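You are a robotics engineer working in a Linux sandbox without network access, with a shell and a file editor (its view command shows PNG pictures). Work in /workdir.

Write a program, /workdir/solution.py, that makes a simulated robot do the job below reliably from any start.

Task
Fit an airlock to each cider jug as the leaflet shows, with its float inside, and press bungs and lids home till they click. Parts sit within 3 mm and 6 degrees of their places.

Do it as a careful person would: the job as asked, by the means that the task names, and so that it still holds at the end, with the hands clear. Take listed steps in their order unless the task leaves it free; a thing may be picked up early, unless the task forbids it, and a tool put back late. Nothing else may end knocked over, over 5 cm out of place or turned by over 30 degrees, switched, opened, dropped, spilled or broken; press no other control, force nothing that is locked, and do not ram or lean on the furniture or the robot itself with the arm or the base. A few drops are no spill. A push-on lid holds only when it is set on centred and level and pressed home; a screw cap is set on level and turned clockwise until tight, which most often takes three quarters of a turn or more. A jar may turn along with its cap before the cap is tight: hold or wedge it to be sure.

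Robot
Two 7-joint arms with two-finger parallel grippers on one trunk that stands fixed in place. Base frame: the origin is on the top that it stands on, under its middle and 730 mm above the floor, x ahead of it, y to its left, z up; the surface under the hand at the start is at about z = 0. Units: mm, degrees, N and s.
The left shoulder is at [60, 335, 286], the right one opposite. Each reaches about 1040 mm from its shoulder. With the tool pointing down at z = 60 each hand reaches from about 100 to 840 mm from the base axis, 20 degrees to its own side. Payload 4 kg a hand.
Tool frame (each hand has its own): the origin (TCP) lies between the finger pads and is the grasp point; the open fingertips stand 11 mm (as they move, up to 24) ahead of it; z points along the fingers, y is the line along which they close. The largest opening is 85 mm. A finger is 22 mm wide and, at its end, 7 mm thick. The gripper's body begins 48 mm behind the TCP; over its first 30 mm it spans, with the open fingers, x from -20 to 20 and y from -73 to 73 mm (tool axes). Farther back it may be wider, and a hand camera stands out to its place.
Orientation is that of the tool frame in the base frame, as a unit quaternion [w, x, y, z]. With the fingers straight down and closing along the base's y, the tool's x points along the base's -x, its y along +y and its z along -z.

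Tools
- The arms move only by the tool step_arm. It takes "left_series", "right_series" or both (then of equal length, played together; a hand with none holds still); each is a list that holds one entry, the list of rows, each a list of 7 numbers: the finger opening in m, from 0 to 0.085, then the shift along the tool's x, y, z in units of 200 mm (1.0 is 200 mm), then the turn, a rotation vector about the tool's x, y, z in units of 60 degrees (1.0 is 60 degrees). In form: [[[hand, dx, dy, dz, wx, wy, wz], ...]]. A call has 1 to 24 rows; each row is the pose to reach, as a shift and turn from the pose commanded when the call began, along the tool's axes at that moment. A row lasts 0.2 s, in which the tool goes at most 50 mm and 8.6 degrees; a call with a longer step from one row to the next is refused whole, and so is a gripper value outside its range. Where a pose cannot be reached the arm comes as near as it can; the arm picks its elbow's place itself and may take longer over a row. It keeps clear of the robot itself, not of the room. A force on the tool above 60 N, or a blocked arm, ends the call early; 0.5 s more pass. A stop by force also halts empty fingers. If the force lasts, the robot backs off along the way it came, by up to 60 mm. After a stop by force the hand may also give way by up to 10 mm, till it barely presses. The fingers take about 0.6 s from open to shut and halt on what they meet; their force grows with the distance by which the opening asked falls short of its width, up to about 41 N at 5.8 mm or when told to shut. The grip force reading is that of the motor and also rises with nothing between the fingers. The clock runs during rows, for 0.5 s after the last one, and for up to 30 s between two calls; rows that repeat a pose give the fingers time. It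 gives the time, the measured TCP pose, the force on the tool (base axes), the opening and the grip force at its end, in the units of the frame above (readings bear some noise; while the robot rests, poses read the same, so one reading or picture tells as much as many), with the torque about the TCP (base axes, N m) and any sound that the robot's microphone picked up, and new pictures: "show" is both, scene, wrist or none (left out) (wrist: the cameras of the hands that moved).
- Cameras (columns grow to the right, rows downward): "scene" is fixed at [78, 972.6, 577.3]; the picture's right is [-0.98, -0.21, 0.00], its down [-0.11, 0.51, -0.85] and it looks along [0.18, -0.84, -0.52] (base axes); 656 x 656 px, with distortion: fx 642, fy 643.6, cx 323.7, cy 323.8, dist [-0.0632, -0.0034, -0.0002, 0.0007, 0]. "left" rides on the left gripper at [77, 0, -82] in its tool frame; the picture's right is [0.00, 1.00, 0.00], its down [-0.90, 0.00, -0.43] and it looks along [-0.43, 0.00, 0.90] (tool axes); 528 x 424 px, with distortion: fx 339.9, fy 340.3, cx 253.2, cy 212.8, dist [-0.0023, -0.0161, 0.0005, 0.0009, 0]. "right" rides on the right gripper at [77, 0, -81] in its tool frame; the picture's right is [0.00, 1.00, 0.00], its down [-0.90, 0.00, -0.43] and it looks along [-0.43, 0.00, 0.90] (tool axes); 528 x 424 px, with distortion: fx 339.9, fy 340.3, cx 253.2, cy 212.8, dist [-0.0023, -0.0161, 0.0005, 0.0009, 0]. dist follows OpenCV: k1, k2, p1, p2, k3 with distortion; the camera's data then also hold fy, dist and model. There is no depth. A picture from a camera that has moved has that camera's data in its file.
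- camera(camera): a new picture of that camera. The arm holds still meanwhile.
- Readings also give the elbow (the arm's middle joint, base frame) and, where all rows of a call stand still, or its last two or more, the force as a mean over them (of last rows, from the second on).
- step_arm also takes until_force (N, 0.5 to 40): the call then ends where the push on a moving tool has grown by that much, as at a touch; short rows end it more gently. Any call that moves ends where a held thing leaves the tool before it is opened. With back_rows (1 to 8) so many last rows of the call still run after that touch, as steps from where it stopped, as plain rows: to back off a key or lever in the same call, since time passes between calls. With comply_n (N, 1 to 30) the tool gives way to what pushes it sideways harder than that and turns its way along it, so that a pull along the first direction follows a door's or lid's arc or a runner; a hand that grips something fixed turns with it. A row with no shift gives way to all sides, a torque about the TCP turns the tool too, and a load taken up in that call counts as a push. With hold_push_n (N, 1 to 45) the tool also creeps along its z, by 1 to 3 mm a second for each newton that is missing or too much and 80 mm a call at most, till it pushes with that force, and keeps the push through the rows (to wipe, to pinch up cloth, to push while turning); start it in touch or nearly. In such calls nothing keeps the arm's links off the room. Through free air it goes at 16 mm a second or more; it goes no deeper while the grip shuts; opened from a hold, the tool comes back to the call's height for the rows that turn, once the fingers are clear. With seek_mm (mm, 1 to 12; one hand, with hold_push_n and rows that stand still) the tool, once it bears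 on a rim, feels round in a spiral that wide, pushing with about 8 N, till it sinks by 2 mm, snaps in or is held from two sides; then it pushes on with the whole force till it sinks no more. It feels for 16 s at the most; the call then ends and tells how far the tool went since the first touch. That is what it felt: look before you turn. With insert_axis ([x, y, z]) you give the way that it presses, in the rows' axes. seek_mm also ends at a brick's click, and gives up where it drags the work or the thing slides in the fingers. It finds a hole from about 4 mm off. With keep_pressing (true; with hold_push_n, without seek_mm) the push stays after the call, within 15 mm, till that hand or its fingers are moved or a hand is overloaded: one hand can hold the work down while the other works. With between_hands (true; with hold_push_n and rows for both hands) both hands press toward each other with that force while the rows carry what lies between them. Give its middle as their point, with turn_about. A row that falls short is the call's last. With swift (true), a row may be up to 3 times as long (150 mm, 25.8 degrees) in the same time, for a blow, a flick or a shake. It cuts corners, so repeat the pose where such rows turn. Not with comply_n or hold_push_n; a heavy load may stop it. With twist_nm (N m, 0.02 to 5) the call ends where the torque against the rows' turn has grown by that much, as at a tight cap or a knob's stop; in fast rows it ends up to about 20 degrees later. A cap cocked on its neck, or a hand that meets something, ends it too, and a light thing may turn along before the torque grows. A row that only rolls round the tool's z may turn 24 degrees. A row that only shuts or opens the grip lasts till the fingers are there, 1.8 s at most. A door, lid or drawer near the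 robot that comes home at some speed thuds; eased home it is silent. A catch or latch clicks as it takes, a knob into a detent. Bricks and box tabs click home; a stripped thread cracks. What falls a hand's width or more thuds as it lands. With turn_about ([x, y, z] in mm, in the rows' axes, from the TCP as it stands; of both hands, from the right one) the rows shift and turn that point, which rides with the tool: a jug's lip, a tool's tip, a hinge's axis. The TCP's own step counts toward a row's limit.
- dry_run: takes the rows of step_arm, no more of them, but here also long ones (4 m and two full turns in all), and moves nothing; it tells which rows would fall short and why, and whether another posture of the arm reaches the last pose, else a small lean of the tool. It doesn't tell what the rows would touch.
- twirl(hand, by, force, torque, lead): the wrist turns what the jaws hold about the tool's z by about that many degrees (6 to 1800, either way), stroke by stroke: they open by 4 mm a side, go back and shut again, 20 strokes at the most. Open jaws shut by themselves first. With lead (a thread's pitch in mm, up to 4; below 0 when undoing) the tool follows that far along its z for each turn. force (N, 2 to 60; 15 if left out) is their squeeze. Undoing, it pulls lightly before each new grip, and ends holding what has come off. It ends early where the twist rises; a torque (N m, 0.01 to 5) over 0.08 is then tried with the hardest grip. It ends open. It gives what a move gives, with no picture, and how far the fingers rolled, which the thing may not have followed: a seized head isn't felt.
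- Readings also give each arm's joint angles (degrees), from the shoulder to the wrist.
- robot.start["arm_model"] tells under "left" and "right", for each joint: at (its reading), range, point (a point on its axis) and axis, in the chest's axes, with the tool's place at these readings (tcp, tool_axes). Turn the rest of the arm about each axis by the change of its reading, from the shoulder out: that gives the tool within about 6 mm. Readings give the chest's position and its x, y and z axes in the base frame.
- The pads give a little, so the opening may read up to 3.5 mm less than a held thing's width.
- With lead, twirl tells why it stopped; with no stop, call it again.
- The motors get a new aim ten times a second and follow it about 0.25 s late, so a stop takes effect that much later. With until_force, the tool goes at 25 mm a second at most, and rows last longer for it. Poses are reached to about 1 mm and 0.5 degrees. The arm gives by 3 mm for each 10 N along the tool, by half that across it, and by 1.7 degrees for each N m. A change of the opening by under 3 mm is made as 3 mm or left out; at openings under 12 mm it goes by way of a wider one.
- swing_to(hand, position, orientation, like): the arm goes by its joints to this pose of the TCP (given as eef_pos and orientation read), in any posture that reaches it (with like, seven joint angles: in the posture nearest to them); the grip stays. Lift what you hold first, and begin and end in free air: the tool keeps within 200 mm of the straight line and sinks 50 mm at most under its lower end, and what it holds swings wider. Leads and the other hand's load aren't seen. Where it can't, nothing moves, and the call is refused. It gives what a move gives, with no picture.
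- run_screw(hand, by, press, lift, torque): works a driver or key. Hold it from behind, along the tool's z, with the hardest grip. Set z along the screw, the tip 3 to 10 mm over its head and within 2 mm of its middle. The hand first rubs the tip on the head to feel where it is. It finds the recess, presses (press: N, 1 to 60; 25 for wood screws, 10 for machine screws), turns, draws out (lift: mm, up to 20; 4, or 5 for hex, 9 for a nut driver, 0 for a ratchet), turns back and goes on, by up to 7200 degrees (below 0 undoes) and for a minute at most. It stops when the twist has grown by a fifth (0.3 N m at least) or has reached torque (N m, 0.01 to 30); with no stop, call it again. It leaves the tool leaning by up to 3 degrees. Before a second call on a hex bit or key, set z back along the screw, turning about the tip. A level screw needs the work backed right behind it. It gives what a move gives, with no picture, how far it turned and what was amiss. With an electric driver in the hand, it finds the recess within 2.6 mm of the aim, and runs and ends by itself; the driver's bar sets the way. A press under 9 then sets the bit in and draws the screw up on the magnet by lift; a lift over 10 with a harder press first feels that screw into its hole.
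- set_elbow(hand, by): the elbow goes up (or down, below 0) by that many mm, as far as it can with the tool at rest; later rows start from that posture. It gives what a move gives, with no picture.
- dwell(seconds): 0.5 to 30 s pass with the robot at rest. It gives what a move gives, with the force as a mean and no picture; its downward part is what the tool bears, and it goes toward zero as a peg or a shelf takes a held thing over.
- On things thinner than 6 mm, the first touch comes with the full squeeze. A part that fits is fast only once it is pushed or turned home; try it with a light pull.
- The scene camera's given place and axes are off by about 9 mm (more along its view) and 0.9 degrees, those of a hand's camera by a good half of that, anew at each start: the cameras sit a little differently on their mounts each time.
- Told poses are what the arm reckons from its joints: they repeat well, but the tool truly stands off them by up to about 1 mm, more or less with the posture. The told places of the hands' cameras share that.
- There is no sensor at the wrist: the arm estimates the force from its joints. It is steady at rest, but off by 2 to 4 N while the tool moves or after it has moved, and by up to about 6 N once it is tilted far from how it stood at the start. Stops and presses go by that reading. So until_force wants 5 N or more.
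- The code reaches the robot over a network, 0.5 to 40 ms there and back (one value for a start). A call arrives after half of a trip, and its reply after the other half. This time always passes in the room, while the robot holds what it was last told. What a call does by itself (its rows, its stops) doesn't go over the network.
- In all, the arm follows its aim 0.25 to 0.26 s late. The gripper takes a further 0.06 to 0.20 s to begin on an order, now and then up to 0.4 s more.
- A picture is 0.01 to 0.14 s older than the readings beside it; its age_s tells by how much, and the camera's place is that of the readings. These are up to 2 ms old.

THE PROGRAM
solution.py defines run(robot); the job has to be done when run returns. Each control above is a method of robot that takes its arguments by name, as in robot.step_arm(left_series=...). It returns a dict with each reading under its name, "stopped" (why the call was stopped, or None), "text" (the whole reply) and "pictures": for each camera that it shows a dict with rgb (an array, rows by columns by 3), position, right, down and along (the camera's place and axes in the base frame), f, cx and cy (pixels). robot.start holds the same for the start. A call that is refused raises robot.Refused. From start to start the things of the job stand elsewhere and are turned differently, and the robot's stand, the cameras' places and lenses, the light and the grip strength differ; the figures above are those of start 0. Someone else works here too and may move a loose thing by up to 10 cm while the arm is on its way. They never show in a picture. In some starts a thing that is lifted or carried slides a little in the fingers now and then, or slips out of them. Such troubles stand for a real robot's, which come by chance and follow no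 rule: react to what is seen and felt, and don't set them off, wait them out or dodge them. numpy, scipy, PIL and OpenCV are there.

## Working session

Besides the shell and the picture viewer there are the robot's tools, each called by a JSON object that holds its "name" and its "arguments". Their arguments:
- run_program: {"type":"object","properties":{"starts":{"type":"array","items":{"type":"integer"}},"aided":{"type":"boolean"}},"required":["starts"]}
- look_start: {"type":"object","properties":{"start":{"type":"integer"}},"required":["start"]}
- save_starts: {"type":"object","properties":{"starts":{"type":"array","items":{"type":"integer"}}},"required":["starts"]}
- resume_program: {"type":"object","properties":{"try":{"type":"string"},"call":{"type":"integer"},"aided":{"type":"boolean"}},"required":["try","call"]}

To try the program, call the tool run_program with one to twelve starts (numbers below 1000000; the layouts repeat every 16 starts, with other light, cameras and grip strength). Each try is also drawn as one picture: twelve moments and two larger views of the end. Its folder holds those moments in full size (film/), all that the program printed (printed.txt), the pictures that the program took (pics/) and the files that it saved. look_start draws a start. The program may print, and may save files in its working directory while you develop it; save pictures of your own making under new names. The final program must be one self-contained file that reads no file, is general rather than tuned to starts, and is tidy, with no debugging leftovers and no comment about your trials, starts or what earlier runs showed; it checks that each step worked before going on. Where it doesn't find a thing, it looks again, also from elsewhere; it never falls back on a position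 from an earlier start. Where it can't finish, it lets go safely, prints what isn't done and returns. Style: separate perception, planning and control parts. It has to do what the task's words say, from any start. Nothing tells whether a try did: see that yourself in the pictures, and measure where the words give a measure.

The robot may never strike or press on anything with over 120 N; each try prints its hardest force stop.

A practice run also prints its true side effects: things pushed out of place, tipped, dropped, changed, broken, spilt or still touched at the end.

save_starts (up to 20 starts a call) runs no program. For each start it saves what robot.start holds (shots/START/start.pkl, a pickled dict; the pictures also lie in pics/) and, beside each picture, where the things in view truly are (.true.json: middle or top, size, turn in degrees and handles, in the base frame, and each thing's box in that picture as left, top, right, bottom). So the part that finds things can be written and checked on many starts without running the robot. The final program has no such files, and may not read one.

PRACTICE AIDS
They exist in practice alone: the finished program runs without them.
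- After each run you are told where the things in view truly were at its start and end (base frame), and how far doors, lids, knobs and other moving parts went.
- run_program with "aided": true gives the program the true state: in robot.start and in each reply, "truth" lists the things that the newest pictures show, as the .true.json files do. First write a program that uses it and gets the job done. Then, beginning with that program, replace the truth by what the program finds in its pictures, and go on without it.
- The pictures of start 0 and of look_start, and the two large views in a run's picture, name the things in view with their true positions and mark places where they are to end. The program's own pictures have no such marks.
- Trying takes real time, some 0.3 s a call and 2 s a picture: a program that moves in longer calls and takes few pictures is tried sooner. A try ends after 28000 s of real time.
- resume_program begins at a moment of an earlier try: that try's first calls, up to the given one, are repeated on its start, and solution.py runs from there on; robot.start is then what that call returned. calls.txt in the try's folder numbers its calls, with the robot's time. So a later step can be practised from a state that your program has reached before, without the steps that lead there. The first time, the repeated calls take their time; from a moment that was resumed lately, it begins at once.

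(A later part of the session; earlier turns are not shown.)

{"name": "run_program", "arguments": {"starts": [69,96,97,99,100,101,103,105,107,109,110,119], "aided": true}}

```text
start 69: the program ran to its end; ended at 886 s after 448 calls; force stops 0; side effects: none; picture: runs/018_start69/film.png
truly, at the start (base frame, mm): cider carrier middle [216.0, 231.0, 76.0], turned -91.0 degrees; airlock body middle [322.0, 532.0, 45.0], turned -91.0 degrees; airlock body middle [226.0, 542.0, 58.0], turned -93.0 degrees; airlock body middle [327.0, 591.0, 45.0], turned 142.0 degrees; bored bung middle [186.0, 5.0, 23.0], turned -75.0 degrees; airlock lid middle [248.0, 2.0, 15.0], turned -87.0 degrees; bored bung middle [191.0, -56.0, 23.0], turned -87.0 degrees; airlock lid middle [286.0, -51.0, 15.0], turned -87.0 degrees; bored bung middle [115.0, -88.0, 23.0], turned 171.0 degrees; airlock lid middle [270.0, -142.0, 13.0], turned -20.0 degrees; airlock leaflet middle [469.0, 135.0, 133.0], turned -93.0 degrees; bung board middle [216.0, -55.0, 5.0], turned -87.0 degrees; airlock board middle [206.0, 543.0, 23.0], turned -93.0 degrees; empty cider bottle middle [750.0, -70.0, 220.0], turned 180.0 degrees
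truly, at the end (base frame, mm): cider carrier middle [216.0, 231.0, 76.0], turned -91.0 degrees; airlock body middle [213.0, 131.0, 178.0], turned 178.0 degrees; airlock body middle [216.0, 231.0, 178.0], turned -94.0 degrees; airlock body middle [218.0, 331.0, 178.0], turned 141.0 degrees; bored bung middle [218.0, 331.0, 152.0], turned -31.0 degrees; airlock lid middle [218.0, 331.0, 220.0], turned 17.0 degrees; bored bung middle [216.0, 231.0, 152.0], turned -74.0 degrees; airlock lid middle [213.0, 131.0, 220.0], turned -74.0 degrees; bored bung middle [213.0, 131.0, 152.0], turned -130.0 degrees; airlock lid middle [216.0, 231.0, 220.0], turned -58.0 degrees; airlock board middle [206.0, 543.0, 23.0], turned -93.0 degrees
886 All three airlocks are fitted.
886 VERDICT OK

start 96: the program ran to its end; ended at 907 s after 462 calls; force stops 0; side effects: none; picture: runs/018_start96/film.png
truly, at the start (base frame, mm): cider carrier middle [269.0, 180.0, 76.0], turned -87.0 degrees; airlock body middle [473.0, 476.0, 16.0], turned -82.0 degrees; airlock float middle [204.0, 537.0, 27.0], turned -88.0 degrees; airlock body middle [286.0, 484.0, 58.0], turned -88.0 degrees; airlock float middle [206.0, 482.0, 27.0], turned -88.0 degrees; airlock body middle [383.0, 391.0, 45.0], turned -94.0 degrees; airlock float middle [208.0, 427.0, 27.0], turned -88.0 degrees; bored bung middle [217.0, -29.0, 23.0], turned 148.0 degrees; airlock lid middle [305.0, -40.0, 15.0], turned -90.0 degrees; bored bung middle [245.0, -95.0, 23.0], turned -90.0 degrees; airlock lid middle [340.0, -95.0, 15.0], turned -90.0 degrees; bored bung middle [191.0, -153.0, 23.0], turned 84.0 degrees; airlock lid middle [346.0, -266.0, 6.0], turned -63.0 degrees; airlock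 board middle [266.0, 484.0, 23.0], turned -88.0 degrees; bung board middle [270.0, -95.0, 5.0], turned -90.0 degrees; airlock leaflet middle [538.0, 241.0, 133.0], turned -96.0 degrees
truly, at the end (base frame, mm): cider carrier middle [269.0, 180.0, 76.0], turned -87.0 degrees; airlock body middle [275.0, 80.0, 178.0], turned -82.0 degrees; airlock body middle [270.0, 180.0, 178.0], turned 141.0 degrees; airlock body middle [264.0, 280.0, 178.0], turned -136.0 degrees; bored bung middle [275.0, 80.0, 152.0], turned -179.0 degrees; airlock lid middle [275.0, 80.0, 220.0], turned -57.0 degrees; bored bung middle [269.0, 180.0, 152.0], turned -87.0 degrees; airlock lid middle [264.0, 280.0, 220.0], turned -14.0 degrees; bored bung middle [264.0, 280.0, 152.0], turned 101.0 degrees; airlock lid middle [270.0, 180.0, 220.0], turned -61.0 degrees; airlock board middle [266.0, 484.0, 23.0], turned -88.0 degrees
907 All three airlocks are fitted.
907 VERDICT BAD !!fl:140/99/tNone !!fl:140/99/tNone !!fl:140/99/tNone

start 97: the program ran to its end; ended at 957 s after 480 calls; force stops 0; side effects: none; picture: runs/018_start97/film.png
truly, at the start (base frame, mm): cider carrier middle [277.0, 246.0, 76.0], turned -77.0 degrees; airlock body middle [407.0, 719.0, 17.0], turned 176.0 degrees; airlock float middle [260.0, 580.0, 27.0], turned -90.0 degrees; airlock body middle [522.0, 545.0, 17.0], turned 89.0 degrees; airlock float middle [260.0, 525.0, 27.0], turned -90.0 degrees; airlock body middle [436.0, 483.0, 45.0], turned 26.0 degrees; airlock float middle [260.0, 470.0, 27.0], turned -90.0 degrees; bored bung middle [260.0, 10.0, 23.0], turned -90.0 degrees; airlock lid middle [355.0, 10.0, 15.0], turned -90.0 degrees; bored bung middle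 [295.0, -45.0, 23.0], turned -90.0 degrees; airlock lid middle [376.0, -46.0, 15.0], turned 95.0 degrees; bored bung middle [207.0, -142.0, 14.0], turned 45.0 degrees; airlock lid middle [356.0, -179.0, 6.0], turned 52.0 degrees; airlock board middle [320.0, 525.0, 23.0], turned -90.0 degrees; bung board middle [320.0, -45.0, 5.0], turned -90.0 degrees; airlock leaflet middle [573.0, 228.0, 133.0], turned -88.0 degrees
truly, at the end (base frame, mm): cider carrier middle [277.0, 246.0, 76.0], turned -77.0 degrees; airlock body middle [300.0, 148.0, 178.0], turned 83.0 degrees; airlock body middle [255.0, 343.0, 178.0], turned -60.0 degrees; airlock body middle [277.0, 246.0, 178.0], turned 24.0 degrees; bored bung middle [255.0, 343.0, 152.0], turned 28.0 degrees; airlock lid middle [277.0, 246.0, 220.0], turned -92.0 degrees; bored bung middle [277.0, 246.0, 152.0], turned -77.0 degrees; airlock lid middle [255.0, 343.0, 220.0], turned -162.0 degrees; bored bung middle [300.0, 148.0, 152.0], turned 103.0 degrees; airlock lid middle [300.0, 148.0, 220.0], turned 96.0 degrees; airlock board middle [320.0, 525.0, 23.0], turned -90.0 degrees
957 All three airlocks are fitted.
957 VERDICT OK

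start 99: the program ran to its end; ended at 1015 s after 505 calls; force stops 0; side effects: none; picture: runs/018_start99/film.png
truly, at the start (base frame, mm): cider carrier middle [289.0, 239.0, 76.0], turned -95.0 degrees; airlock body middle [386.0, 624.0, 45.0], turned -5.0 degrees; airlock float middle [260.0, 580.0, 27.0], turned -90.0 degrees; airlock body middle [340.0, 525.0, 58.0], turned -90.0 degrees; airlock float middle [260.0, 525.0, 27.0], turned -90.0 degrees; airlock body middle [509.0, 558.0, 16.0], turned -89.0 degrees; airlock float middle [445.0, 458.0, 10.0], turned 90.0 degrees; bored bung middle [247.0, 14.0, 23.0], turned -86.0 degrees; airlock lid middle [321.0, -22.0, 15.0], turned -110.0 degrees; bored bung middle [254.0, -62.0, 23.0], turned -175.0 degrees; airlock lid middle [387.0, -7.0, 15.0], turned 104.0 degrees; bored bung middle [249.0, -149.0, 17.0], turned 131.0 degrees; airlock lid middle [321.0, -112.0, 15.0], turned -106.0 degrees; bung board middle [310.0, -37.0, 5.0], turned -86.0 degrees; airlock leaflet middle [593.0, 221.0, 133.0], turned -92.0 degrees; airlock board middle [320.0, 525.0, 23.0], turned -90.0 degrees
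truly, at the end (base frame, mm): cider carrier middle [289.0, 239.0, 76.0], turned -95.0 degrees; airlock body middle [298.0, 338.0, 178.0], turned -11.0 degrees; airlock body middle [289.0, 238.0, 178.0], turned 160.0 degrees; airlock body middle [279.0, 139.0, 178.0], turned -5.0 degrees; bored bung middle [289.0, 239.0, 152.0], turned -91.0 degrees; airlock lid middle [289.0, 238.0, 220.0], turned -85.0 degrees; bored bung middle [279.0, 139.0, 152.0], turned -166.0 degrees; airlock lid middle [298.0, 338.0, 220.0], turned 143.0 degrees; bored bung middle [298.0, 338.0, 152.0], turned -96.0 degrees; airlock lid middle [279.0, 139.0, 220.0], turned -50.0 degrees; airlock board middle [320.0, 525.0, 23.0], turned -90.0 degrees
1015 All three airlocks are fitted.
1015 VERDICT BAD !!fl:98/0/t0 !!fl:198/0/t0

start 100: the program ran to its end; ended at 954 s after 499 calls; force stops 0; side effects: none; picture: runs/018_start100/film.png
truly, at the start (base frame, mm): cider carrier middle [221.0, 204.0, 76.0], turned -99.0 degrees; airlock body middle [319.0, 552.0, 58.0], turned -89.0 degrees; airlock float middle [194.0, 555.0, 27.0], turned -89.0 degrees; airlock body middle [275.0, 501.0, 58.0], turned -89.0 degrees; airlock float middle [389.0, 467.0, 18.0], turned -91.0 degrees; airlock body middle [371.0, 574.0, 45.0], turned -122.0 degrees; airlock float middle [196.0, 445.0, 27.0], turned -89.0 degrees; bored bung middle [222.0, -30.0, 23.0], turned 165.0 degrees; airlock lid middle [305.0, -40.0, 15.0], turned -90.0 degrees; bored bung middle [245.0, -95.0, 23.0], turned -90.0 degrees; airlock lid middle [340.0, -95.0, 15.0], turned -90.0 degrees; bored bung middle [372.0, -40.0, 23.0], turned 10.0 degrees; airlock lid middle [366.0, -179.0,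 12.0], turned 23.0 degrees; airlock board middle [255.0, 501.0, 23.0], turned -89.0 degrees; airlock leaflet middle [545.0, 157.0, 133.0], turned -88.0 degrees; bung board middle [270.0, -95.0, 5.0], turned -90.0 degrees
truly, at the end (base frame, mm): cider carrier middle [221.0, 204.0, 76.0], turned -99.0 degrees; airlock body middle [221.0, 204.0, 178.0], turned -173.0 degrees; airlock body middle [205.0, 106.0, 178.0], turned -114.0 degrees; airlock body middle [237.0, 303.0, 178.0], turned -131.0 degrees; bored bung middle [205.0, 105.0, 152.0], turned -174.0 degrees; airlock lid middle [205.0, 106.0, 220.0], turned -68.0 degrees; bored bung middle [221.0, 204.0, 152.0], turned -99.0 degrees; airlock lid middle [221.0, 204.0, 220.0], turned -114.0 degrees; bored bung middle [237.0, 303.0, 152.0], turned -15.0 degrees; airlock lid middle [237.0, 303.0, 220.0], turned 143.0 degrees; airlock board middle [255.0, 501.0, 23.0], turned -89.0 degrees
953 All three airlocks are fitted.
953 VERDICT OK

start 101: the program ran to its end; ended at 899 s after 459 calls; force stops 0; side effects: none; picture: runs/018_start101/film.png
truly, at the start (base frame, mm): cider carrier middle [216.0, 231.0, 76.0], turned -91.0 degrees; airlock body middle [322.0, 532.0, 45.0], turned -91.0 degrees; airlock float middle [149.0, 601.0, 27.0], turned -93.0 degrees; airlock body middle [226.0, 542.0, 58.0], turned -93.0 degrees; airlock float middle [146.0, 546.0, 27.0], turned -93.0 degrees; airlock body middle [327.0, 591.0, 45.0], turned 142.0 degrees; airlock float middle [208.0, 428.0, 18.0], turned 179.0 degrees; bored bung middle [186.0, 5.0, 23.0], turned -75.0 degrees; airlock lid middle [248.0, 2.0, 15.0], turned -87.0 degrees; bored bung middle [191.0, -56.0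, 23.0], turned -87.0 degrees; airlock lid middle [286.0, -51.0, 15.0], turned -87.0 degrees; bored bung middle [115.0, -88.0, 23.0], turned 171.0 degrees; airlock lid middle [270.0, -142.0, 13.0], turned -20.0 degrees; airlock leaflet middle [469.0, 135.0, 133.0], turned -93.0 degrees; airlock board middle [206.0, 543.0, 23.0], turned -93.0 degrees; empty cider bottle middle [750.0, -70.0, 220.0], turned 180.0 degrees
truly, at the end (base frame, mm): cider carrier middle [216.0, 231.0, 76.0], turned -91.0 degrees; airlock body middle [216.0, 231.0, 178.0], turned -93.0 degrees; airlock body middle [214.0, 131.0, 178.0], turned -95.0 degrees; airlock body middle [218.0, 331.0, 178.0], turned 141.0 degrees; bored bung middle [218.0, 331.0, 152.0], turned -31.0 degrees; airlock lid middle [214.0, 131.0, 220.0], turned -103.0 degrees; bored bung middle [216.0, 231.0, 152.0], turned -44.0 degrees; airlock lid middle [216.0, 231.0, 220.0], turned -28.0 degrees; bored bung middle [213.0, 131.0, 152.0], turned -144.0 degrees; airlock lid middle [218.0, 331.0, 220.0], turned -26.0 degrees; airlock board middle [206.0, 543.0, 23.0], turned -93.0 degrees
898 All three airlocks are fitted.
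898 VERDICT OK

start 103: the program ran to its end; ended at 1899 s after 828 calls; force stops 0; side effects: none; picture: runs/018_start103/film.png
truly, at the start (base frame, mm): cider carrier middle [242.0, -97.0, 76.0], turned -90.0 degrees; airlock body middle [330.0, 94.0, 17.0], turned 82.0 degrees; airlock float middle [303.0, 67.0, 18.0], turned -110.0 degrees; airlock body middle [303.0, 203.0, 58.0], turned -99.0 degrees; airlock float middle [224.0, 215.0, 27.0], turned -99.0 degrees; airlock body middle [415.0, 116.0, 16.0], turned -159.0 degrees; airlock float middle [215.0, 161.0, 27.0], turned -99.0 degrees; bored bung middle [210.0, -340.0, 23.0], turned -90.0 degrees; airlock lid middle [271.0, -306.0, 14.0], turned 77.0 degrees; bored bung middle [245.0, -395.0, 23.0], turned -90.0 degrees; airlock lid middle [340.0, -395.0, 15.0], turned -90.0 degrees; airlock lid middle [258.0, -528.0, 6.0], turned 126.0 degrees; airlock leaflet middle [546.0, -8.0, 133.0], turned -85.0 degrees; bung board middle [270.0, -395.0, 5.0], turned -90.0 degrees
truly, at the end (base frame, mm): cider carrier middle [242.0, -97.0, 76.0], turned -90.0 degrees; airlock body middle [243.0, -197.0, 178.0], turned -111.0 degrees; airlock float middle [242.0, 3.0, 191.0], turned -110.0 degrees; airlock body middle [242.0, -97.0, 178.0], turned -99.0 degrees; airlock float middle [40.0, -44.0, 10.0], turned 144.0 degrees; airlock body middle [242.0, 3.0, 178.0], turned 64.0 degrees; airlock float middle [243.0, -197.0, 191.0], turned -105.0 degrees; bored bung middle [242.0, -97.0, 152.0], turned -75.0 degrees; airlock lid middle [271.0, -306.0, 14.0], turned 77.0 degrees; bored bung middle [243.0, -197.0, 152.0], turned -39.0 degrees; airlock lid middle [340.0,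 -395.0, 15.0], turned -90.0 degrees; bored bung middle [242.0, 3.0, 152.0], turned -120.0 degrees; airlock lid middle [258.0, -528.0, 6.0], turned 126.0 degrees
truly, parts that move: shaker cradle slides from -8 (shut) to 8 (open) mm: -0 at the start, -0 to -0 on the way, -0 at the end; shaker clamp screw turns from 0 (shut) to 720 (open) degrees: 0 at the start, 0 to 0 on the way, 0 at the end; shaker clamp arm turns from 0 (shut) to 110 (open) degrees: 0 at the start, 0 to 0 on the way, 0 at the end
292 Setback: the bung isn't where it was.
788 Setback: the table wasn't felt.
838 Setback: the table wasn't felt.
889 Setback: the table wasn't felt.
929 Setback: the table wasn't felt.
980 Setback: the float isn't in its seat.
1151 Setback: no float can be taken.
1598 Setback: the float isn't where it was.
1899 Not done: 1 x float, 3 x lid.
1899 VERDICT BAD !!bu:100/0/t0 !!li:310/-206/t27 !!fl:100/0/t0 !!li:211/-206/t27 !!li:113/-206/t27

start 105: the program ran to its end; ended at 953 s after 465 calls; force stops 0; side effects: none; picture: runs/018_start105/film.png
truly, at the start (base frame, mm): cider carrier middle [279.0, 194.0, 76.0], turned -88.0 degrees; airlock body middle [460.0, 392.0, 17.0], turned -48.0 degrees; airlock float middle [256.0, 557.0, 27.0], turned -96.0 degrees; airlock body middle [470.0, 507.0, 16.0], turned 119.0 degrees; airlock float middle [380.0, 377.0, 18.0], turned 7.0 degrees; airlock body middle [369.0, 438.0, 58.0], turned -97.0 degrees; airlock float middle [456.0, 352.0, 18.0], turned -65.0 degrees; bored bung middle [260.0, -40.0, 23.0], turned -90.0 degrees; airlock lid middle [356.0, -16.0, 15.0], turned -157.0 degrees; bored bung middle [301.0, -115.0, 23.0], turned 58.0 degrees; airlock lid middle [419.0, -127.0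, 15.0], turned -55.0 degrees; bored bung middle [228.0, -122.0, 23.0], turned 49.0 degrees; airlock lid middle [347.0, -226.0, 6.0], turned -53.0 degrees; airlock leaflet middle [564.0, 144.0, 133.0], turned -94.0 degrees; bung board middle [320.0, -95.0, 5.0], turned -90.0 degrees; airlock board middle [310.0, 496.0, 23.0], turned -96.0 degrees
truly, at the end (base frame, mm): cider carrier middle [279.0, 194.0, 76.0], turned -88.0 degrees; airlock body middle [283.0, 94.0, 178.0], turned -135.0 degrees; airlock body middle [275.0, 294.0, 178.0], turned -122.0 degrees; airlock body middle [279.0, 195.0, 178.0], turned 161.0 degrees; bored bung middle [283.0, 94.0, 152.0], turned -88.0 degrees; airlock lid middle [279.0, 195.0, 220.0], turned -109.0 degrees; bored bung middle [275.0, 294.0, 152.0], turned 152.0 degrees; airlock lid middle [283.0, 94.0, 220.0], turned -24.0 degrees; bored bung middle [279.0, 194.0, 152.0], turned 69.0 degrees; airlock lid middle [275.0, 294.0, 220.0], turned 56.0 degrees; airlock board middle [310.0, 496.0, 23.0], turned -96.0 degrees
953 All three airlocks are fitted.
953 VERDICT OK

start 107: the program ran to its end; ended at 958 s after 471 calls; force stops 0; side effects: none; picture: runs/018_start107/film.png
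truly, at the start (base frame, mm): cider carrier middle [302.0, 244.0, 76.0], turned -91.0 degrees; airlock body middle [381.0, 599.0, 58.0], turned -82.0 degrees; airlock float middle [405.0, 430.0, 18.0], turned -20.0 degrees; airlock body middle [343.0, 543.0, 58.0], turned -82.0 degrees; airlock float middle [264.0, 532.0, 27.0], turned -82.0 degrees; airlock body middle [395.0, 499.0, 58.0], turned -82.0 degrees; airlock float middle [272.0, 478.0, 27.0], turned -82.0 degrees; bored bung middle [268.0, 37.0, 23.0], turned 33.0 degrees; airlock lid middle [355.0, 10.0, 15.0], turned -90.0 degrees; bored bung middle [295.0, -45.0, 23.0], turned -90.0 degrees; airlock lid middle [390.0, -45.0, 15.0], turned -90.0 degrees; bored bung middle [277.0, -154.0, 17.0], turned -1.0 degrees; airlock lid middle [388.0, -152.0, 6.0], turned -161.0 degrees; bung board middle [320.0, -45.0, 5.0], turned -90.0 degrees; airlock board middle [324.0, 540.0, 23.0], turned -82.0 degrees; airlock leaflet middle [585.0, 272.0, 133.0], turned -88.0 degrees
truly, at the end (base frame, mm): cider carrier middle [302.0, 244.0, 76.0], turned -91.0 degrees; airlock body middle [305.0, 344.0, 178.0], turned -98.0 degrees; airlock body middle [303.0, 244.0, 178.0], turned -84.0 degrees; airlock body middle [300.0, 144.0, 178.0], turned -84.0 degrees; bored bung middle [302.0, 244.0, 152.0], turned 31.0 degrees; airlock lid middle [300.0, 144.0, 220.0], turned -60.0 degrees; bored bung middle [305.0, 344.0, 152.0], turned -14.0 degrees; airlock lid middle [303.0, 244.0, 220.0], turned -48.0 degrees; bored bung middle [300.0, 144.0, 152.0], turned -31.0 degrees; airlock lid middle [305.0, 344.0, 220.0], turned -146.0 degrees; airlock board middle [324.0, 540.0, 23.0], turned -82.0 degrees
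203 Setback: the left arm was stopped: stopped (left hand): the held thing left the tool; the commanded pose is now the measured one.
958 All three airlocks are fitted.
958 VERDICT BAD !!fl:140/99/tNone !!fl:140/99/tNone !!fl:140/99/tNone !!li:100/0/t0

start 109: the program ran to its end; ended at 1070 s after 527 calls; force stops 0; side effects: none; picture: runs/018_start109/film.png
truly, at the start (base frame, mm): cider carrier middle [223.0, 249.0, 76.0], turned -79.0 degrees; airlock body middle [285.0, 575.0, 58.0], turned -90.0 degrees; airlock float middle [336.0, 524.0, 18.0], turned 156.0 degrees; airlock body middle [240.0, 525.0, 58.0], turned -90.0 degrees; airlock body middle [335.0, 473.0, 45.0], turned -138.0 degrees; airlock float middle [344.0, 596.0, 10.0], turned 86.0 degrees; bored bung middle [160.0, 10.0, 23.0], turned -90.0 degrees; airlock lid middle [241.0, 27.0, 15.0], turned -171.0 degrees; bored bung middle [172.0, -60.0, 23.0], turned 29.0 degrees; airlock lid middle [290.0, -45.0, 15.0], turned -90.0 degrees; bored bung middle [322.0, -103.0, 23.0], turned 161.0 degrees; airlock lid middle [234.0, -122.0, 15.0], turned -2.0 degrees; airlock leaflet middle [474.0, 195.0, 133.0], turned -96.0 degrees; bung board middle [220.0, -45.0, 5.0], turned -90.0 degrees; airlock board middle [220.0, 525.0, 23.0], turned -90.0 degrees; empty cider bottle middle [750.0, -70.0, 220.0], turned 180.0 degrees
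truly, at the end (base frame, mm): cider carrier middle [223.0, 249.0, 76.0], turned -79.0 degrees; airlock body middle [223.0, 250.0, 178.0], turned -161.0 degrees; airlock body middle [204.0, 347.0, 178.0], turned -124.0 degrees; airlock body middle [243.0, 152.0, 178.0], turned -142.0 degrees; bored bung middle [204.0, 347.0, 152.0], turned -63.0 degrees; airlock lid middle [204.0, 347.0, 220.0], turned -114.0 degrees; bored bung middle [223.0, 249.0, 152.0], turned 117.0 degrees; airlock lid middle [223.0, 250.0, 220.0], turned -19.0 degrees; bored bung middle [243.0, 151.0, 152.0], turned -156.0 degrees; airlock lid middle [243.0, 152.0, 220.0], turned -6.0 degrees; airlock board middle [220.0, 525.0, 23.0], turned -90.0 degrees
643 Setback: the float isn't in the hand.
1070 All three airlocks are fitted.
1070 VERDICT BAD !!fl:99/0/t0

start 110: the program ran to its end; ended at 978 s after 495 calls; force stops 0; side effects: none; picture: runs/018_start110/film.png
truly, at the start (base frame, mm): cider carrier middle [281.0, 250.0, 76.0], turned -97.0 degrees; airlock body middle [388.0, 598.0, 58.0], turned -87.0 degrees; airlock float middle [451.0, 625.0, 10.0], turned -87.0 degrees; airlock body middle [345.0, 546.0, 58.0], turned -87.0 degrees; airlock float middle [265.0, 543.0, 27.0], turned -87.0 degrees; airlock body middle [437.0, 548.0, 45.0], turned 134.0 degrees; airlock float middle [419.0, 426.0, 18.0], turned 78.0 degrees; bored bung middle [253.0, 57.0, 17.0], turned 62.0 degrees; airlock lid middle [361.0, 26.0, 15.0], turned -156.0 degrees; bored bung middle [295.0, -45.0, 23.0], turned -90.0 degrees; airlock lid middle [377.0, -59.0, 15.0], turned -8.0 degrees; bored bung middle [199.0, -118.0, 17.0], turned -48.0 degrees; airlock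 lid middle [367.0, -178.0, 6.0], turned -127.0 degrees; airlock leaflet middle [594.0, 255.0, 133.0], turned -92.0 degrees; airlock board middle [325.0, 545.0, 23.0], turned -87.0 degrees; bung board middle [320.0, -45.0, 5.0], turned -90.0 degrees
truly, at the end (base frame, mm): cider carrier middle [281.0, 250.0, 76.0], turned -97.0 degrees; airlock body middle [281.0, 250.0, 178.0], turned -94.0 degrees; airlock body middle [294.0, 349.0, 178.0], turned -95.0 degrees; airlock body middle [269.0, 150.0, 178.0], turned 127.0 degrees; bored bung middle [269.0, 150.0, 152.0], turned 122.0 degrees; airlock lid middle [281.0, 250.0, 220.0], turned -179.0 degrees; bored bung middle [281.0, 250.0, 152.0], turned -23.0 degrees; airlock lid middle [269.0, 150.0, 220.0], turned -15.0 degrees; bored bung middle [294.0, 349.0, 152.0], turned -104.0 degrees; airlock lid middle [294.0, 349.0, 220.0], turned -104.0 degrees; airlock board middle [325.0, 545.0, 23.0], turned -87.0 degrees
978 All three airlocks are fitted.
978 VERDICT OK

start 119: the program ran to its end; ended at 1168 s after 550 calls; force stops 0; side effects: none; picture: runs/018_start119/film.png
truly, at the start (base frame, mm): cider carrier middle [242.0, -97.0, 76.0], turned -90.0 degrees; airlock body middle [330.0, 94.0, 17.0], turned 82.0 degrees; airlock float middle [303.0, 67.0, 18.0], turned -110.0 degrees; airlock body middle [303.0, 203.0, 58.0], turned -99.0 degrees; airlock float middle [224.0, 215.0, 27.0], turned -99.0 degrees; airlock body middle [415.0, 116.0, 16.0], turned -159.0 degrees; airlock float middle [215.0, 161.0, 27.0], turned -99.0 degrees; bored bung middle [210.0, -340.0, 23.0], turned -90.0 degrees; airlock lid middle [271.0, -306.0, 14.0], turned 77.0 degrees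; bored bung middle [245.0, -395.0, 23.0], turned -90.0 degrees; airlock lid middle [340.0, -395.0, 15.0], turned -90.0 degrees; bored bung middle [151.0, -500.0, 17.0], turned 5.0 degrees; airlock lid middle [258.0, -528.0, 6.0], turned 126.0 degrees; airlock leaflet middle [546.0, -8.0, 133.0], turned -85.0 degrees; empty cider bottle middle [800.0, -420.0, 220.0], turned -180.0 degrees; bung board middle [270.0, -395.0, 5.0], turned -90.0 degrees
truly, at the end (base frame, mm): cider carrier middle [242.0, -97.0, 76.0], turned -90.0 degrees; airlock body middle [243.0, -197.0, 178.0], turned -110.0 degrees; airlock body middle [242.0, -97.0, 178.0], turned -158.0 degrees; airlock body middle [241.0, 3.0, 178.0], turned 62.0 degrees; bored bung middle [242.0, -97.0, 152.0], turned -76.0 degrees; airlock lid middle [241.0, 3.0, 220.0], turned 92.0 degrees; bored bung middle [243.0, -197.0, 152.0], turned -119.0 degrees; airlock lid middle [243.0, -197.0, 220.0], turned -91.0 degrees; bored bung middle [242.0, 3.0, 152.0], turned -90.0 degrees; airlock lid middle [242.0, -97.0, 220.0], turned 127.0 degrees
truly, parts that move: shaker cradle slides from -8 (shut) to 8 (open) mm: -0 at the start, -0 to -0 on the way, -0 at the end; shaker clamp screw turns from 0 (shut) to 720 (open) degrees: 0 at the start, 0 to 0 on the way, 0 at the end; shaker clamp arm turns from 0 (shut) to 110 (open) degrees: 0 at the start, 0 to 0 on the way, 0 at the end
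812 Setback: the float isn't where it was.
1168 All three airlocks are fitted.
1168 VERDICT BAD !!fl:98/0/t4 !!fl:3/0/t4
```

```bash
cd /workdir && ls dev dev/src && wc -l dev/src/* solution.py && cat runs/018_start103/log.txt | tail -n 120
```

```text
dev:
build.py
cal3.pkl
cal3b.pkl
geo.py
inh.py
load.py
m0.png
m1.png
m2.png
m3.png
montage.py
nudge_variant.py
o1.txt
o2.txt
runlog.py
src
src_014
src_017
src_018
stats.py
sub.py
t1.py
t10.py
t11.py
t12.py
t13.py
t14.py
t15.py
t16.py
t17.py
t18.py
t19.py
t2.py
t20.py
t21.py
t22.py
t23.py
t24.py
t25.py
t26.py
t27.py
t28.py
t29.py
t3.py
t30.py
t31.py
t32.py
t33.py
t34.py
t35.py
t36.py
t37.py
t38.py
t39.py
t4.py
t40.py
t41.py
t42.py
t43.py
t44.py
t45.py
t46.py
t47.py
t48.py
t49.py
t5.py
t50.py
t51.py
t52.py
t53.py
t54.py
t6.py
t7.py
t8.py
t9.py
vlog.py
vs.py
vs2.py
vs3.py
x

dev/src:
00_head.py
10_geometry.py
20_vision.py
30_scene.py
35_world.py
40_planning.py
50_control.py
60_task.py
90_dev.py
    17 dev/src/00_head.py
   391 dev/src/10_geometry.py
   319 dev/src/20_vision.py
   213 dev/src/30_scene.py
   167 dev/src/35_world.py
   646 dev/src/40_planning.py
   439 dev/src/50_control.py
   116 dev/src/60_task.py
    97 dev/src/90_dev.py
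  2416 solution.py
  4821 total
[1023.5 #456 v108]    refit  float [215.6 160.3  27. ] t0.0 s0.71 err [ 0.6 -0.7  0. ] tilt 0 moved [0.5 0.1 0. ] col 0.87
[1031.9 #461 v109]    inhand s0.70 d [ 0.2 -0.1  0. ] turn 0.1 tilt 0.2 err [ 0.6 -0.4  0.7] tilt 0 w 20.8 23.5
[1039.3 #466 v111]    inhand s0.79 d [-0. -0.  0.] turn 0.1 tilt 0.2 err [ 0.1 -0.1  0.4] tilt 0 w 20.8 23.4
[1039.3 #466 v111]    refit  body [ 242.8 -197.3  178. ] t0.3 s0.85 err [-0.2 -0.3  0. ] tilt 0 moved [0.7 0.2 0. ] col 0.91
[1039.3 #466 v111]    seat [ 242.7 -197.2  173. ] vs nominal [0.5 0.3 0. ]
[1047.9 #470 v111]    lowered: foot [ 0.5 -0.1 27.2] f [ 0.5 -2.1  1.4] [ 32.  -8.  -4. 125.  -0.  62. 145.]
[1056.7 #476 v113]    refit  float [ 242.8 -197.1  191.4] t0.1 s0.71 err [-0.2 -0.1  0.4] tilt 0 moved [0.2 0.1 0.4] col 0.93
[1056.7 #476 v113]    tube 0.13
[1056.7 #476 v113] ERRAND float [303.8  62.2  18. ] t0 left jug 100 cost 1.57 lean -20 tilt 20 open+18 [ 34.  40.   0. 110. -21.  45. -32.]
[1081.5 #483 v114]    refit  float [303.8  62.7  18.1] t0.0 s0.73 err [-0.2 -0.3  0.1] tilt 0 moved [-0.   0.4  0.1] col 0.87
[1090.1 #488 v115]    inhand s0.67 d [-1.  -0.  -0.1] turn 0.1 tilt 0.1 err [-0.2 -0.4 -0.3] tilt 0 w 20.8 24.1
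[1097.8 #494 v117]    inhand s0.78 d [ 0.1 -0.  -0.2] turn 0.1 tilt 0.1 err [-0.2  0.4  0.3] tilt 0 w 20.8 24.4
[1097.8 #494 v117]    refit  body [241.5   2.8 177.8] t0.3 s0.82 err [-0.5 -0.2 -0.2] tilt 0 moved [-0.2 -0.1 -0.2] col 0.88
[1097.8 #494 v117]    seat [241.2   2.7 172.8] vs nominal [-0.5 -0.2 -0.2]
[1105.9 #498 v117]    lowered: foot [-0.1  0.4 32.1] f [1.4 0.6 0.4] [ 46.  19.   1.  98. -18.  74. -54.]
[1114.9 #504 v119]    refit  float [241.7   3.3 191.4] t0.2 s0.70 err [-0.3  0.3  0.4] tilt 0 moved [0.5 0.6 0.4] col 0.93
[1114.9 #504 v119]    tube 0.15
[1114.9 #504 v119] LOOK AROUND [200.   0.   0.]
[1126.6 #512 v123] update props {'carrier': ([242.0, -97.0], 0.83), 'rack': ([283.0, 206.0], 0.78), 'board': ([270.0, -395.0], 0.84), 'bench': ([450.0, 251.0], 0.83), 'leaflet': ([448.0, -16.0], 0.78)}
      float [207 -57 135] t89 0.46 | lid [ 271 -307   14] t25 0.71 | lid [ 340 -395   15] t0 0.62
[1126.6 #512 v123] INSPECT float [207.4 -57.1 135.1] t90.0 s0.46 true? [242.0, 3.0, 191.0] t0
[1151.8 #523 v127] update props {'carrier': ([242.0, -97.0], 0.83), 'rack': ([283.0, 206.0], 0.78), 'board': ([270.0, -395.0], 0.84), 'bench': ([450.0, 251.0], 0.83), 'leaflet': ([448.0, -16.0], 0.78)}
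      float [178  -2  11] t90 0.43 | lid [ 271 -307   14] t25 0.71 | lid [ 340 -395   15] t0 0.62
[1151.8 #523 v127] INSPECT float [178.2  -1.9  10.5] t90.0 s0.43 true? [40.0, -44.0, 10.0] t90
Setback: no float can be taken.
[1182.3 #525 v127] LOOK AROUND [178.2  -1.9  10.5]
[1196.6 #535 v131] update props {'carrier': ([242.0, -97.0], 0.83), 'rack': ([283.0, 206.0], 0.78), 'board': ([270.0, -395.0], 0.84), 'bench': ([450.0, 251.0], 0.83), 'leaflet': ([448.0, -16.0], 0.78)}
      float [184 153  19] t90 0.42 | lid [ 271 -307   14] t25 0.71 | lid [ 340 -395   15] t0 0.62
[1196.6 #535 v131] INSPECT float [184.3 152.8  19.5] t90.0 s0.42 true? [242.0, 3.0, 191.0] t0
[1220.2 #544 v135] update props {'carrier': ([242.0, -97.0], 0.83), 'rack': ([283.0, 206.0], 0.78), 'board': ([270.0, -395.0], 0.84), 'bench': ([450.0, 251.0], 0.83), 'leaflet': ([448.0, -16.0], 0.78)}
      lid [ 271 -307   14] t25 0.71 | lid [ 340 -395   15] t0 0.62
[1220.2 #544 v135] LOOK AROUND [200.   0.   0.]
[1249.3 #556 v139] update props {'carrier': ([242.0, -97.0], 0.83), 'rack': ([283.0, 206.0], 0.78), 'board': ([270.0, -395.0], 0.84), 'bench': ([450.0, 251.0], 0.83), 'leaflet': ([448.0, -16.0], 0.78)}
      float [189 152  19] t90 0.47 | lid [ 341 -396   15] t0 0.76 | lid [ 271 -307   14] t25 0.71
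[1249.3 #556 v139] INSPECT float [188.6 151.9  19.5] t90.0 s0.47 true? [242.0, 3.0, 191.0] t0
[1274.1 #566 v143] update props {'carrier': ([242.0, -97.0], 0.83), 'rack': ([283.0, 206.0], 0.78), 'board': ([270.0, -395.0], 0.84), 'bench': ([450.0, 251.0], 0.83), 'leaflet': ([448.0, -16.0], 0.78)}
      lid [ 341 -396   15] t0 0.76 | lid [ 271 -307   14] t25 0.71
[1274.1 #566 v143] LOOK AROUND [ 200. -250.    0.]
[1296.0 #577 v147] update props {'carrier': ([242.0, -97.0], 0.83), 'rack': ([283.0, 206.0], 0.78), 'board': ([270.0, -395.0], 0.84), 'bench': ([450.0, 251.0], 0.83), 'leaflet': ([448.0, -16.0], 0.78)}
      lid [ 341 -395   15] t0 0.85 | lid [ 271 -307   13] t23 0.83
[1296.0 #577 v147] LOOK AROUND [200. 250.   0.]
[1326.8 #587 v151] update props {'carrier': ([242.0, -97.0], 0.83), 'rack': ([283.0, 206.0], 0.78), 'board': ([270.0, -395.0], 0.84), 'bench': ([450.0, 251.0], 0.83), 'leaflet': ([448.0, -16.0], 0.78)}
      lid [ 341 -395   15] t0 0.85 | lid [ 271 -307   13] t23 0.83
[1326.8 #587 v151] LOOK AROUND [450.   0.   0.]
[1344.1 #596 v155] update props {'carrier': ([242.0, -97.0], 0.83), 'rack': ([283.0, 206.0], 0.78), 'board': ([270.0, -395.0], 0.84), 'bench': ([450.0, 251.0], 0.83), 'leaflet': ([448.0, -16.0], 0.78)}
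      lid [ 341 -395   15] t0 0.85 | lid [ 271 -307   13] t23 0.83
[1344.1 #596 v155] LOOK AROUND [ 450. -250.    0.]
[1363.9 #606 v159] update props {'carrier': ([242.0, -97.0], 0.83), 'rack': ([283.0, 206.0], 0.78), 'board': ([270.0, -395.0], 0.84), 'bench': ([450.0, 251.0], 0.83), 'leaflet': ([448.0, -16.0], 0.78)}
      lid [ 271 -306   14] t27 0.83 | lid [ 341 -395   15] t0 0.82
[1363.9 #606 v159] LOOK AROUND [450. 250.   0.]
[1388.0 #616 v163] update props {'carrier': ([242.0, -97.0], 0.83), 'rack': ([283.0, 206.0], 0.78), 'board': ([270.0, -395.0], 0.84), 'bench': ([450.0, 251.0], 0.83), 'leaflet': ([448.0, -16.0], 0.78)}
      lid [ 271 -306   14] t27 0.83 | lid [ 341 -395   15] t0 0.82
[1388.0 #616 v163] LOOK AROUND [ 200. -500.    0.]
[1418.8 #629 v167] update props {'carrier': ([242.0, -97.0], 0.83), 'rack': ([283.0, 206.0], 0.78), 'board': ([270.0, -395.0], 0.84), 'bench': ([450.0, 251.0], 0.83), 'leaflet': ([448.0, -16.0], 0.78)}
      lid [ 258 -528    6] t0 0.89 | lid [ 340 -395   15] t0 0.87 | lid [ 271 -306   14] t27 0.79
[1418.8 #629 v167] LOOK AROUND [200. 500.   0.]
[1453.9 #640 v171] update props {'carrier': ([242.0, -97.0], 0.83), 'rack': ([283.0, 206.0], 0.78), 'board': ([270.0, -395.0], 0.84), 'bench': ([450.0, 251.0], 0.83), 'leaflet': ([448.0, -16.0], 0.78)}
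      lid [ 258 -528    6] t0 0.89 | lid [ 340 -395   15] t0 0.87 | lid [ 271 -306   14] t27 0.79
[1453.9 #640 v171] LOOK AROUND [ 450. -500.    0.]
[1476.7 #649 v175] update props {'carrier': ([242.0, -97.0], 0.83), 'rack': ([283.0, 206.0], 0.78), 'board': ([270.0, -395.0], 0.84), 'bench': ([450.0, 251.0], 0.83), 'leaflet': ([448.0, -16.0], 0.78)}
      lid [ 257 -528    6] t0 0.88 | lid [ 340 -395   15] t0 0.84 | lid [ 271 -306   14] t27 0.79
[1476.7 #649 v175] LOOK AROUND [450. 500.   0.]
[1510.6 #661 v179] update props {'carrier': ([242.0, -97.0], 0.83), 'rack': ([283.0, 206.0], 0.78), 'board': ([270.0, -395.0], 0.84), 'bench': ([450.0, 251.0], 0.83), 'leaflet': ([448.0, -16.0], 0.78)}
      lid [ 257 -528    6] t0 0.88 | lid [ 340 -395   15] t0 0.84 | lid [ 271 -306   14] t27 0.79
[1510.6 #661 v179] LOOK AROUND [200. 750.   0.]
[1528.7 #670 v183] update props {'carrier': ([242.0, -97.0], 0.83), 'rack': ([283.0, 206.0], 0.78), 'board': ([270.0, -395.0], 0.84), 'bench': ([450.0, 251.0], 0.83), 'leaflet': ([448.0, -16.0], 0.78)}
      float [127 576  11] t89 0.48 | lid [ 257 -528    6] t0 0.88 | lid [ 340 -395   15] t0 0.84 | lid [ 271 -306   14] t27 0.79
[1528.7 #670 v183] INSPECT float [126.6 575.5  10.5] t90.0 s0.48 true? [242.0, 3.0, 191.0] t0
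[1559.5 #680 v187] update props {'carrier': ([242.0, -97.0], 0.83), 'rack': ([283.0, 206.0], 0.78), 'board': ([270.0, -395.0], 0.84), 'bench': ([450.0, 251.0], 0.83), 'leaflet': ([448.0, -16.0], 0.78)}
      lid [ 257 -528    6] t0 0.88 | lid [ 340 -395   15] t0 0.84 | lid [ 271 -306   14] t27 0.79
[1559.5 #680 v187] LOOK AROUND [450. 750.   0.]
[1581.1 #689 v191] update props {'carrier': ([242.0, -97.0], 0.83), 'rack': ([283.0, 206.0], 0.78), 'board': ([270.0, -395.0], 0.84), 'bench': ([450.0, 251.0], 0.83), 'leaflet': ([448.0, -16.0], 0.78)}
      float [422 532  11] t90 0.45 | lid [ 257 -528    6] t0 0.88 | lid [ 340 -395   15] t0 0.84 | lid [ 271 -306   14] t27 0.79
[1581.1 #689 v191] INSPECT float [421.8 532.1  10.5] t90.0 s0.45 true? [242.0, 3.0, 191.0] t0
[1581.1 #689 v191] ERRAND float [421.8 532.1  10.5] t90 left jug 0 cost 8.52 lean 0 tilt 7 open+18 [ -33.   36.    0.  120.  -13.   18. -134.]
[1598.0 #694 v192]    refit FAIL float [423.5 530.4  10.5] t89.6 s0.17 true? [242.0, 3.0, 191.0] t0 moved [ 1.7 -1.7  0. ] col 0.62
Setback: the float isn't where it was.
[1599.5 #696 v192] LOOK AROUND [421.8 532.1  10.5]
[1622.8 #710 v196] update props {'carrier': ([242.0, -97.0], 0.83), 'rack': ([283.0, 206.0], 0.78), 'board': ([270.0, -395.0], 0.84), 'bench': ([450.0, 251.0], 0.83), 'leaflet': ([448.0, -16.0], 0.78)}
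      lid [ 257 -528    6] t0 0.88 | lid [ 340 -395   15] t0 0.84 | lid [ 271 -306   14] t27 0.79
[1622.8 #710 v196] LOOK AROUND [450. 500.   0.]
[1637.7 #719 v200] update props {'carrier': ([242.0, -97.0], 0.83), 'rack': ([283.0, 206.0], 0.78), 'board': ([270.0, -395.0], 0.84), 'bench': ([450.0, 251.0], 0.83), 'leaflet': ([448.0, -16.0], 0.78)}
      lid [ 257 -528    6] t0 0.88 | lid [ 340 -395   15] t0 0.84 | lid [ 271 -306   14] t27 0.79
[1637.7 #719 v200] LOOK AROUND [450. 750.   0.]
[1654.5 #727 v204] update props {'carrier': ([242.0, -97.0], 0.83), 'rack': ([283.0, 206.0], 0.78), 'board': ([270.0, -395.0], 0.84), 'bench': ([450.0, 251.0], 0.83), 'leaflet': ([448.0, -16.0], 0.78)}
      lid [ 257 -528    6] t0 0.88 | lid [ 340 -395   15] t0 0.84 | lid [ 271 -306   14] t27 0.79
[1654.5 #727 v204] LOOK AROUND [200. 500.   0.]
[1669.2 #735 v208] update props {'carrier': ([242.0, -97.0], 0.83), 'rack': ([283.0, 206.0], 0.78), 'board': ([270.0, -395.0], 0.84), 'bench': ([450.0, 251.0], 0.83), 'leaflet': ([448.0, -16.0], 0.78)}
      lid [ 257 -528    6] t0 0.88 | lid [ 340 -395   15] t0 0.84 | lid [ 271 -306   14] t27 0.79
[1669.2 #735 v208] LOOK AROUND [450. 250.   0.]
[1691.9 #746 v212] update props {'carrier': ([242.0, -97.0], 0.83), 'rack': ([283.0, 206.0], 0.78), 'board': ([270.0, -395.0], 0.84), 'bench': ([450.0, 251.0], 0.83), 'leaflet': ([448.0, -16.0], 0.78)}
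      lid [ 257 -528    6] t0 0.88 | lid [ 340 -395   15] t0 0.84 | lid [ 271 -306   14] t27 0.79
[1691.9 #746 v212] LOOK AROUND [200. 750.   0.]
[1712.8 #758 v216] update props {'carrier': ([242.0, -97.0], 0.83), 'rack': ([283.0, 206.0], 0.78), 'board': ([270.0, -395.0], 0.84), 'bench': ([450.0, 251.0], 0.83), 'leaflet': ([448.0, -16.0], 0.78)}
      lid [ 257 -528    6] t0 0.88 | lid [ 340 -395   15] t0 0.84 | lid [ 271 -306   14] t27 0.79
[1712.8 #758 v216] LOOK AROUND [200. 250.   0.]
[1739.6 #768 v220] update props {'carrier': ([242.0, -97.0], 0.83), 'rack': ([283.0, 206.0], 0.78), 'board': ([270.0, -395.0], 0.84), 'bench': ([450.0, 251.0], 0.83), 'leaflet': ([448.0, -16.0], 0.78)}
      lid [ 257 -528    6] t0 0.88 | lid [ 340 -395   15] t0 0.84 | lid [ 271 -306   14] t27 0.79
[1739.6 #768 v220] LOOK AROUND [450.   0.   0.]
[1757.5 #777 v224] update props {'carrier': ([242.0, -97.0], 0.83), 'rack': ([283.0, 206.0], 0.78), 'board': ([270.0, -395.0], 0.84), 'bench': ([450.0, 251.0], 0.83), 'leaflet': ([448.0, -16.0], 0.78)}
      lid [ 257 -528    6] t0 0.88 | lid [ 340 -395   15] t0 0.84 | lid [ 271 -306   14] t27 0.79
[1757.5 #777 v224] LOOK AROUND [200.   0.   0.]
[1777.1 #787 v228] update props {'carrier': ([242.0, -97.0], 0.83), 'rack': ([283.0, 206.0], 0.78), 'board': ([270.0, -395.0], 0.84), 'bench': ([450.0, 251.0], 0.83), 'leaflet': ([448.0, -16.0], 0.78)}
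      lid [ 257 -528    6] t0 0.88 | lid [ 340 -395   15] t0 0.84 | lid [ 271 -306   14] t27 0.79
[1777.1 #787 v228] LOOK AROUND [ 450. -250.    0.]
[1797.6 #797 v232] update props {'carrier': ([242.0, -97.0], 0.83), 'rack': ([283.0, 206.0], 0.78), 'board': ([270.0, -395.0], 0.84), 'bench': ([450.0, 251.0], 0.83), 'leaflet': ([448.0, -16.0], 0.78)}
      lid [ 257 -528    6] t0 0.88 | lid [ 271 -306   14] t27 0.85 | lid [ 340 -395   15] t0 0.84
[1797.6 #797 v232] LOOK AROUND [ 200. -250.    0.]
[1821.9 #805 v236] update props {'carrier': ([242.0, -97.0], 0.83), 'rack': ([283.0, 206.0], 0.78), 'board': ([270.0, -395.0], 0.84), 'bench': ([450.0, 251.0], 0.83), 'leaflet': ([448.0, -16.0], 0.78)}
      lid [ 341 -395   15] t0 0.87 | lid [ 258 -529    6] t0 0.84 | lid [ 271 -306   14] t27 0.83
[1821.9 #805 v236] LOOK AROUND [ 450. -500.    0.]
[1856.2 #816 v240] update props {'carrier': ([242.0, -97.0], 0.83), 'rack': ([283.0, 206.0], 0.78), 'board': ([270.0, -395.0], 0.84), 'bench': ([450.0, 251.0], 0.83), 'leaflet': ([448.0, -16.0], 0.78)}
      lid [ 257 -528    6] t0 0.89 | lid [ 340 -395   15] t0 0.86 | lid [ 271 -306   14] t27 0.83
[1856.2 #816 v240] LOOK AROUND [ 200. -500.    0.]
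[1880.4 #826 v244] update props {'carrier': ([242.0, -97.0], 0.83), 'rack': ([283.0, 206.0], 0.78), 'board': ([270.0, -395.0], 0.84), 'bench': ([450.0, 251.0], 0.83), 'leaflet': ([448.0, -16.0], 0.78)}
      lid [ 340 -395   15] t0 0.89 | lid [ 258 -528    6] t0 0.88 | lid [ 271 -306   14] t26 0.83
Not done: 1 x float, 3 x lid.
VERDICT BAD !!bu:100/0/t0 !!li:310/-206/t27 !!fl:100/0/t0 !!li:211/-206/t27 !!li:113/-206/t27
   !!bu:100/0/t0 bo:0/0/t0 fl:0/0/t0 !!li:310/-206/t27 bu:0/0/t0 bo:0/0/t0 !!fl:100/0/t0 !!li:211/-206/t27 bu:1/0/t0 bo:1/0/t0 fl:1/0/t0 !!li:113/-206/t27
[1899.0 #828 v244] END cpu 430
```

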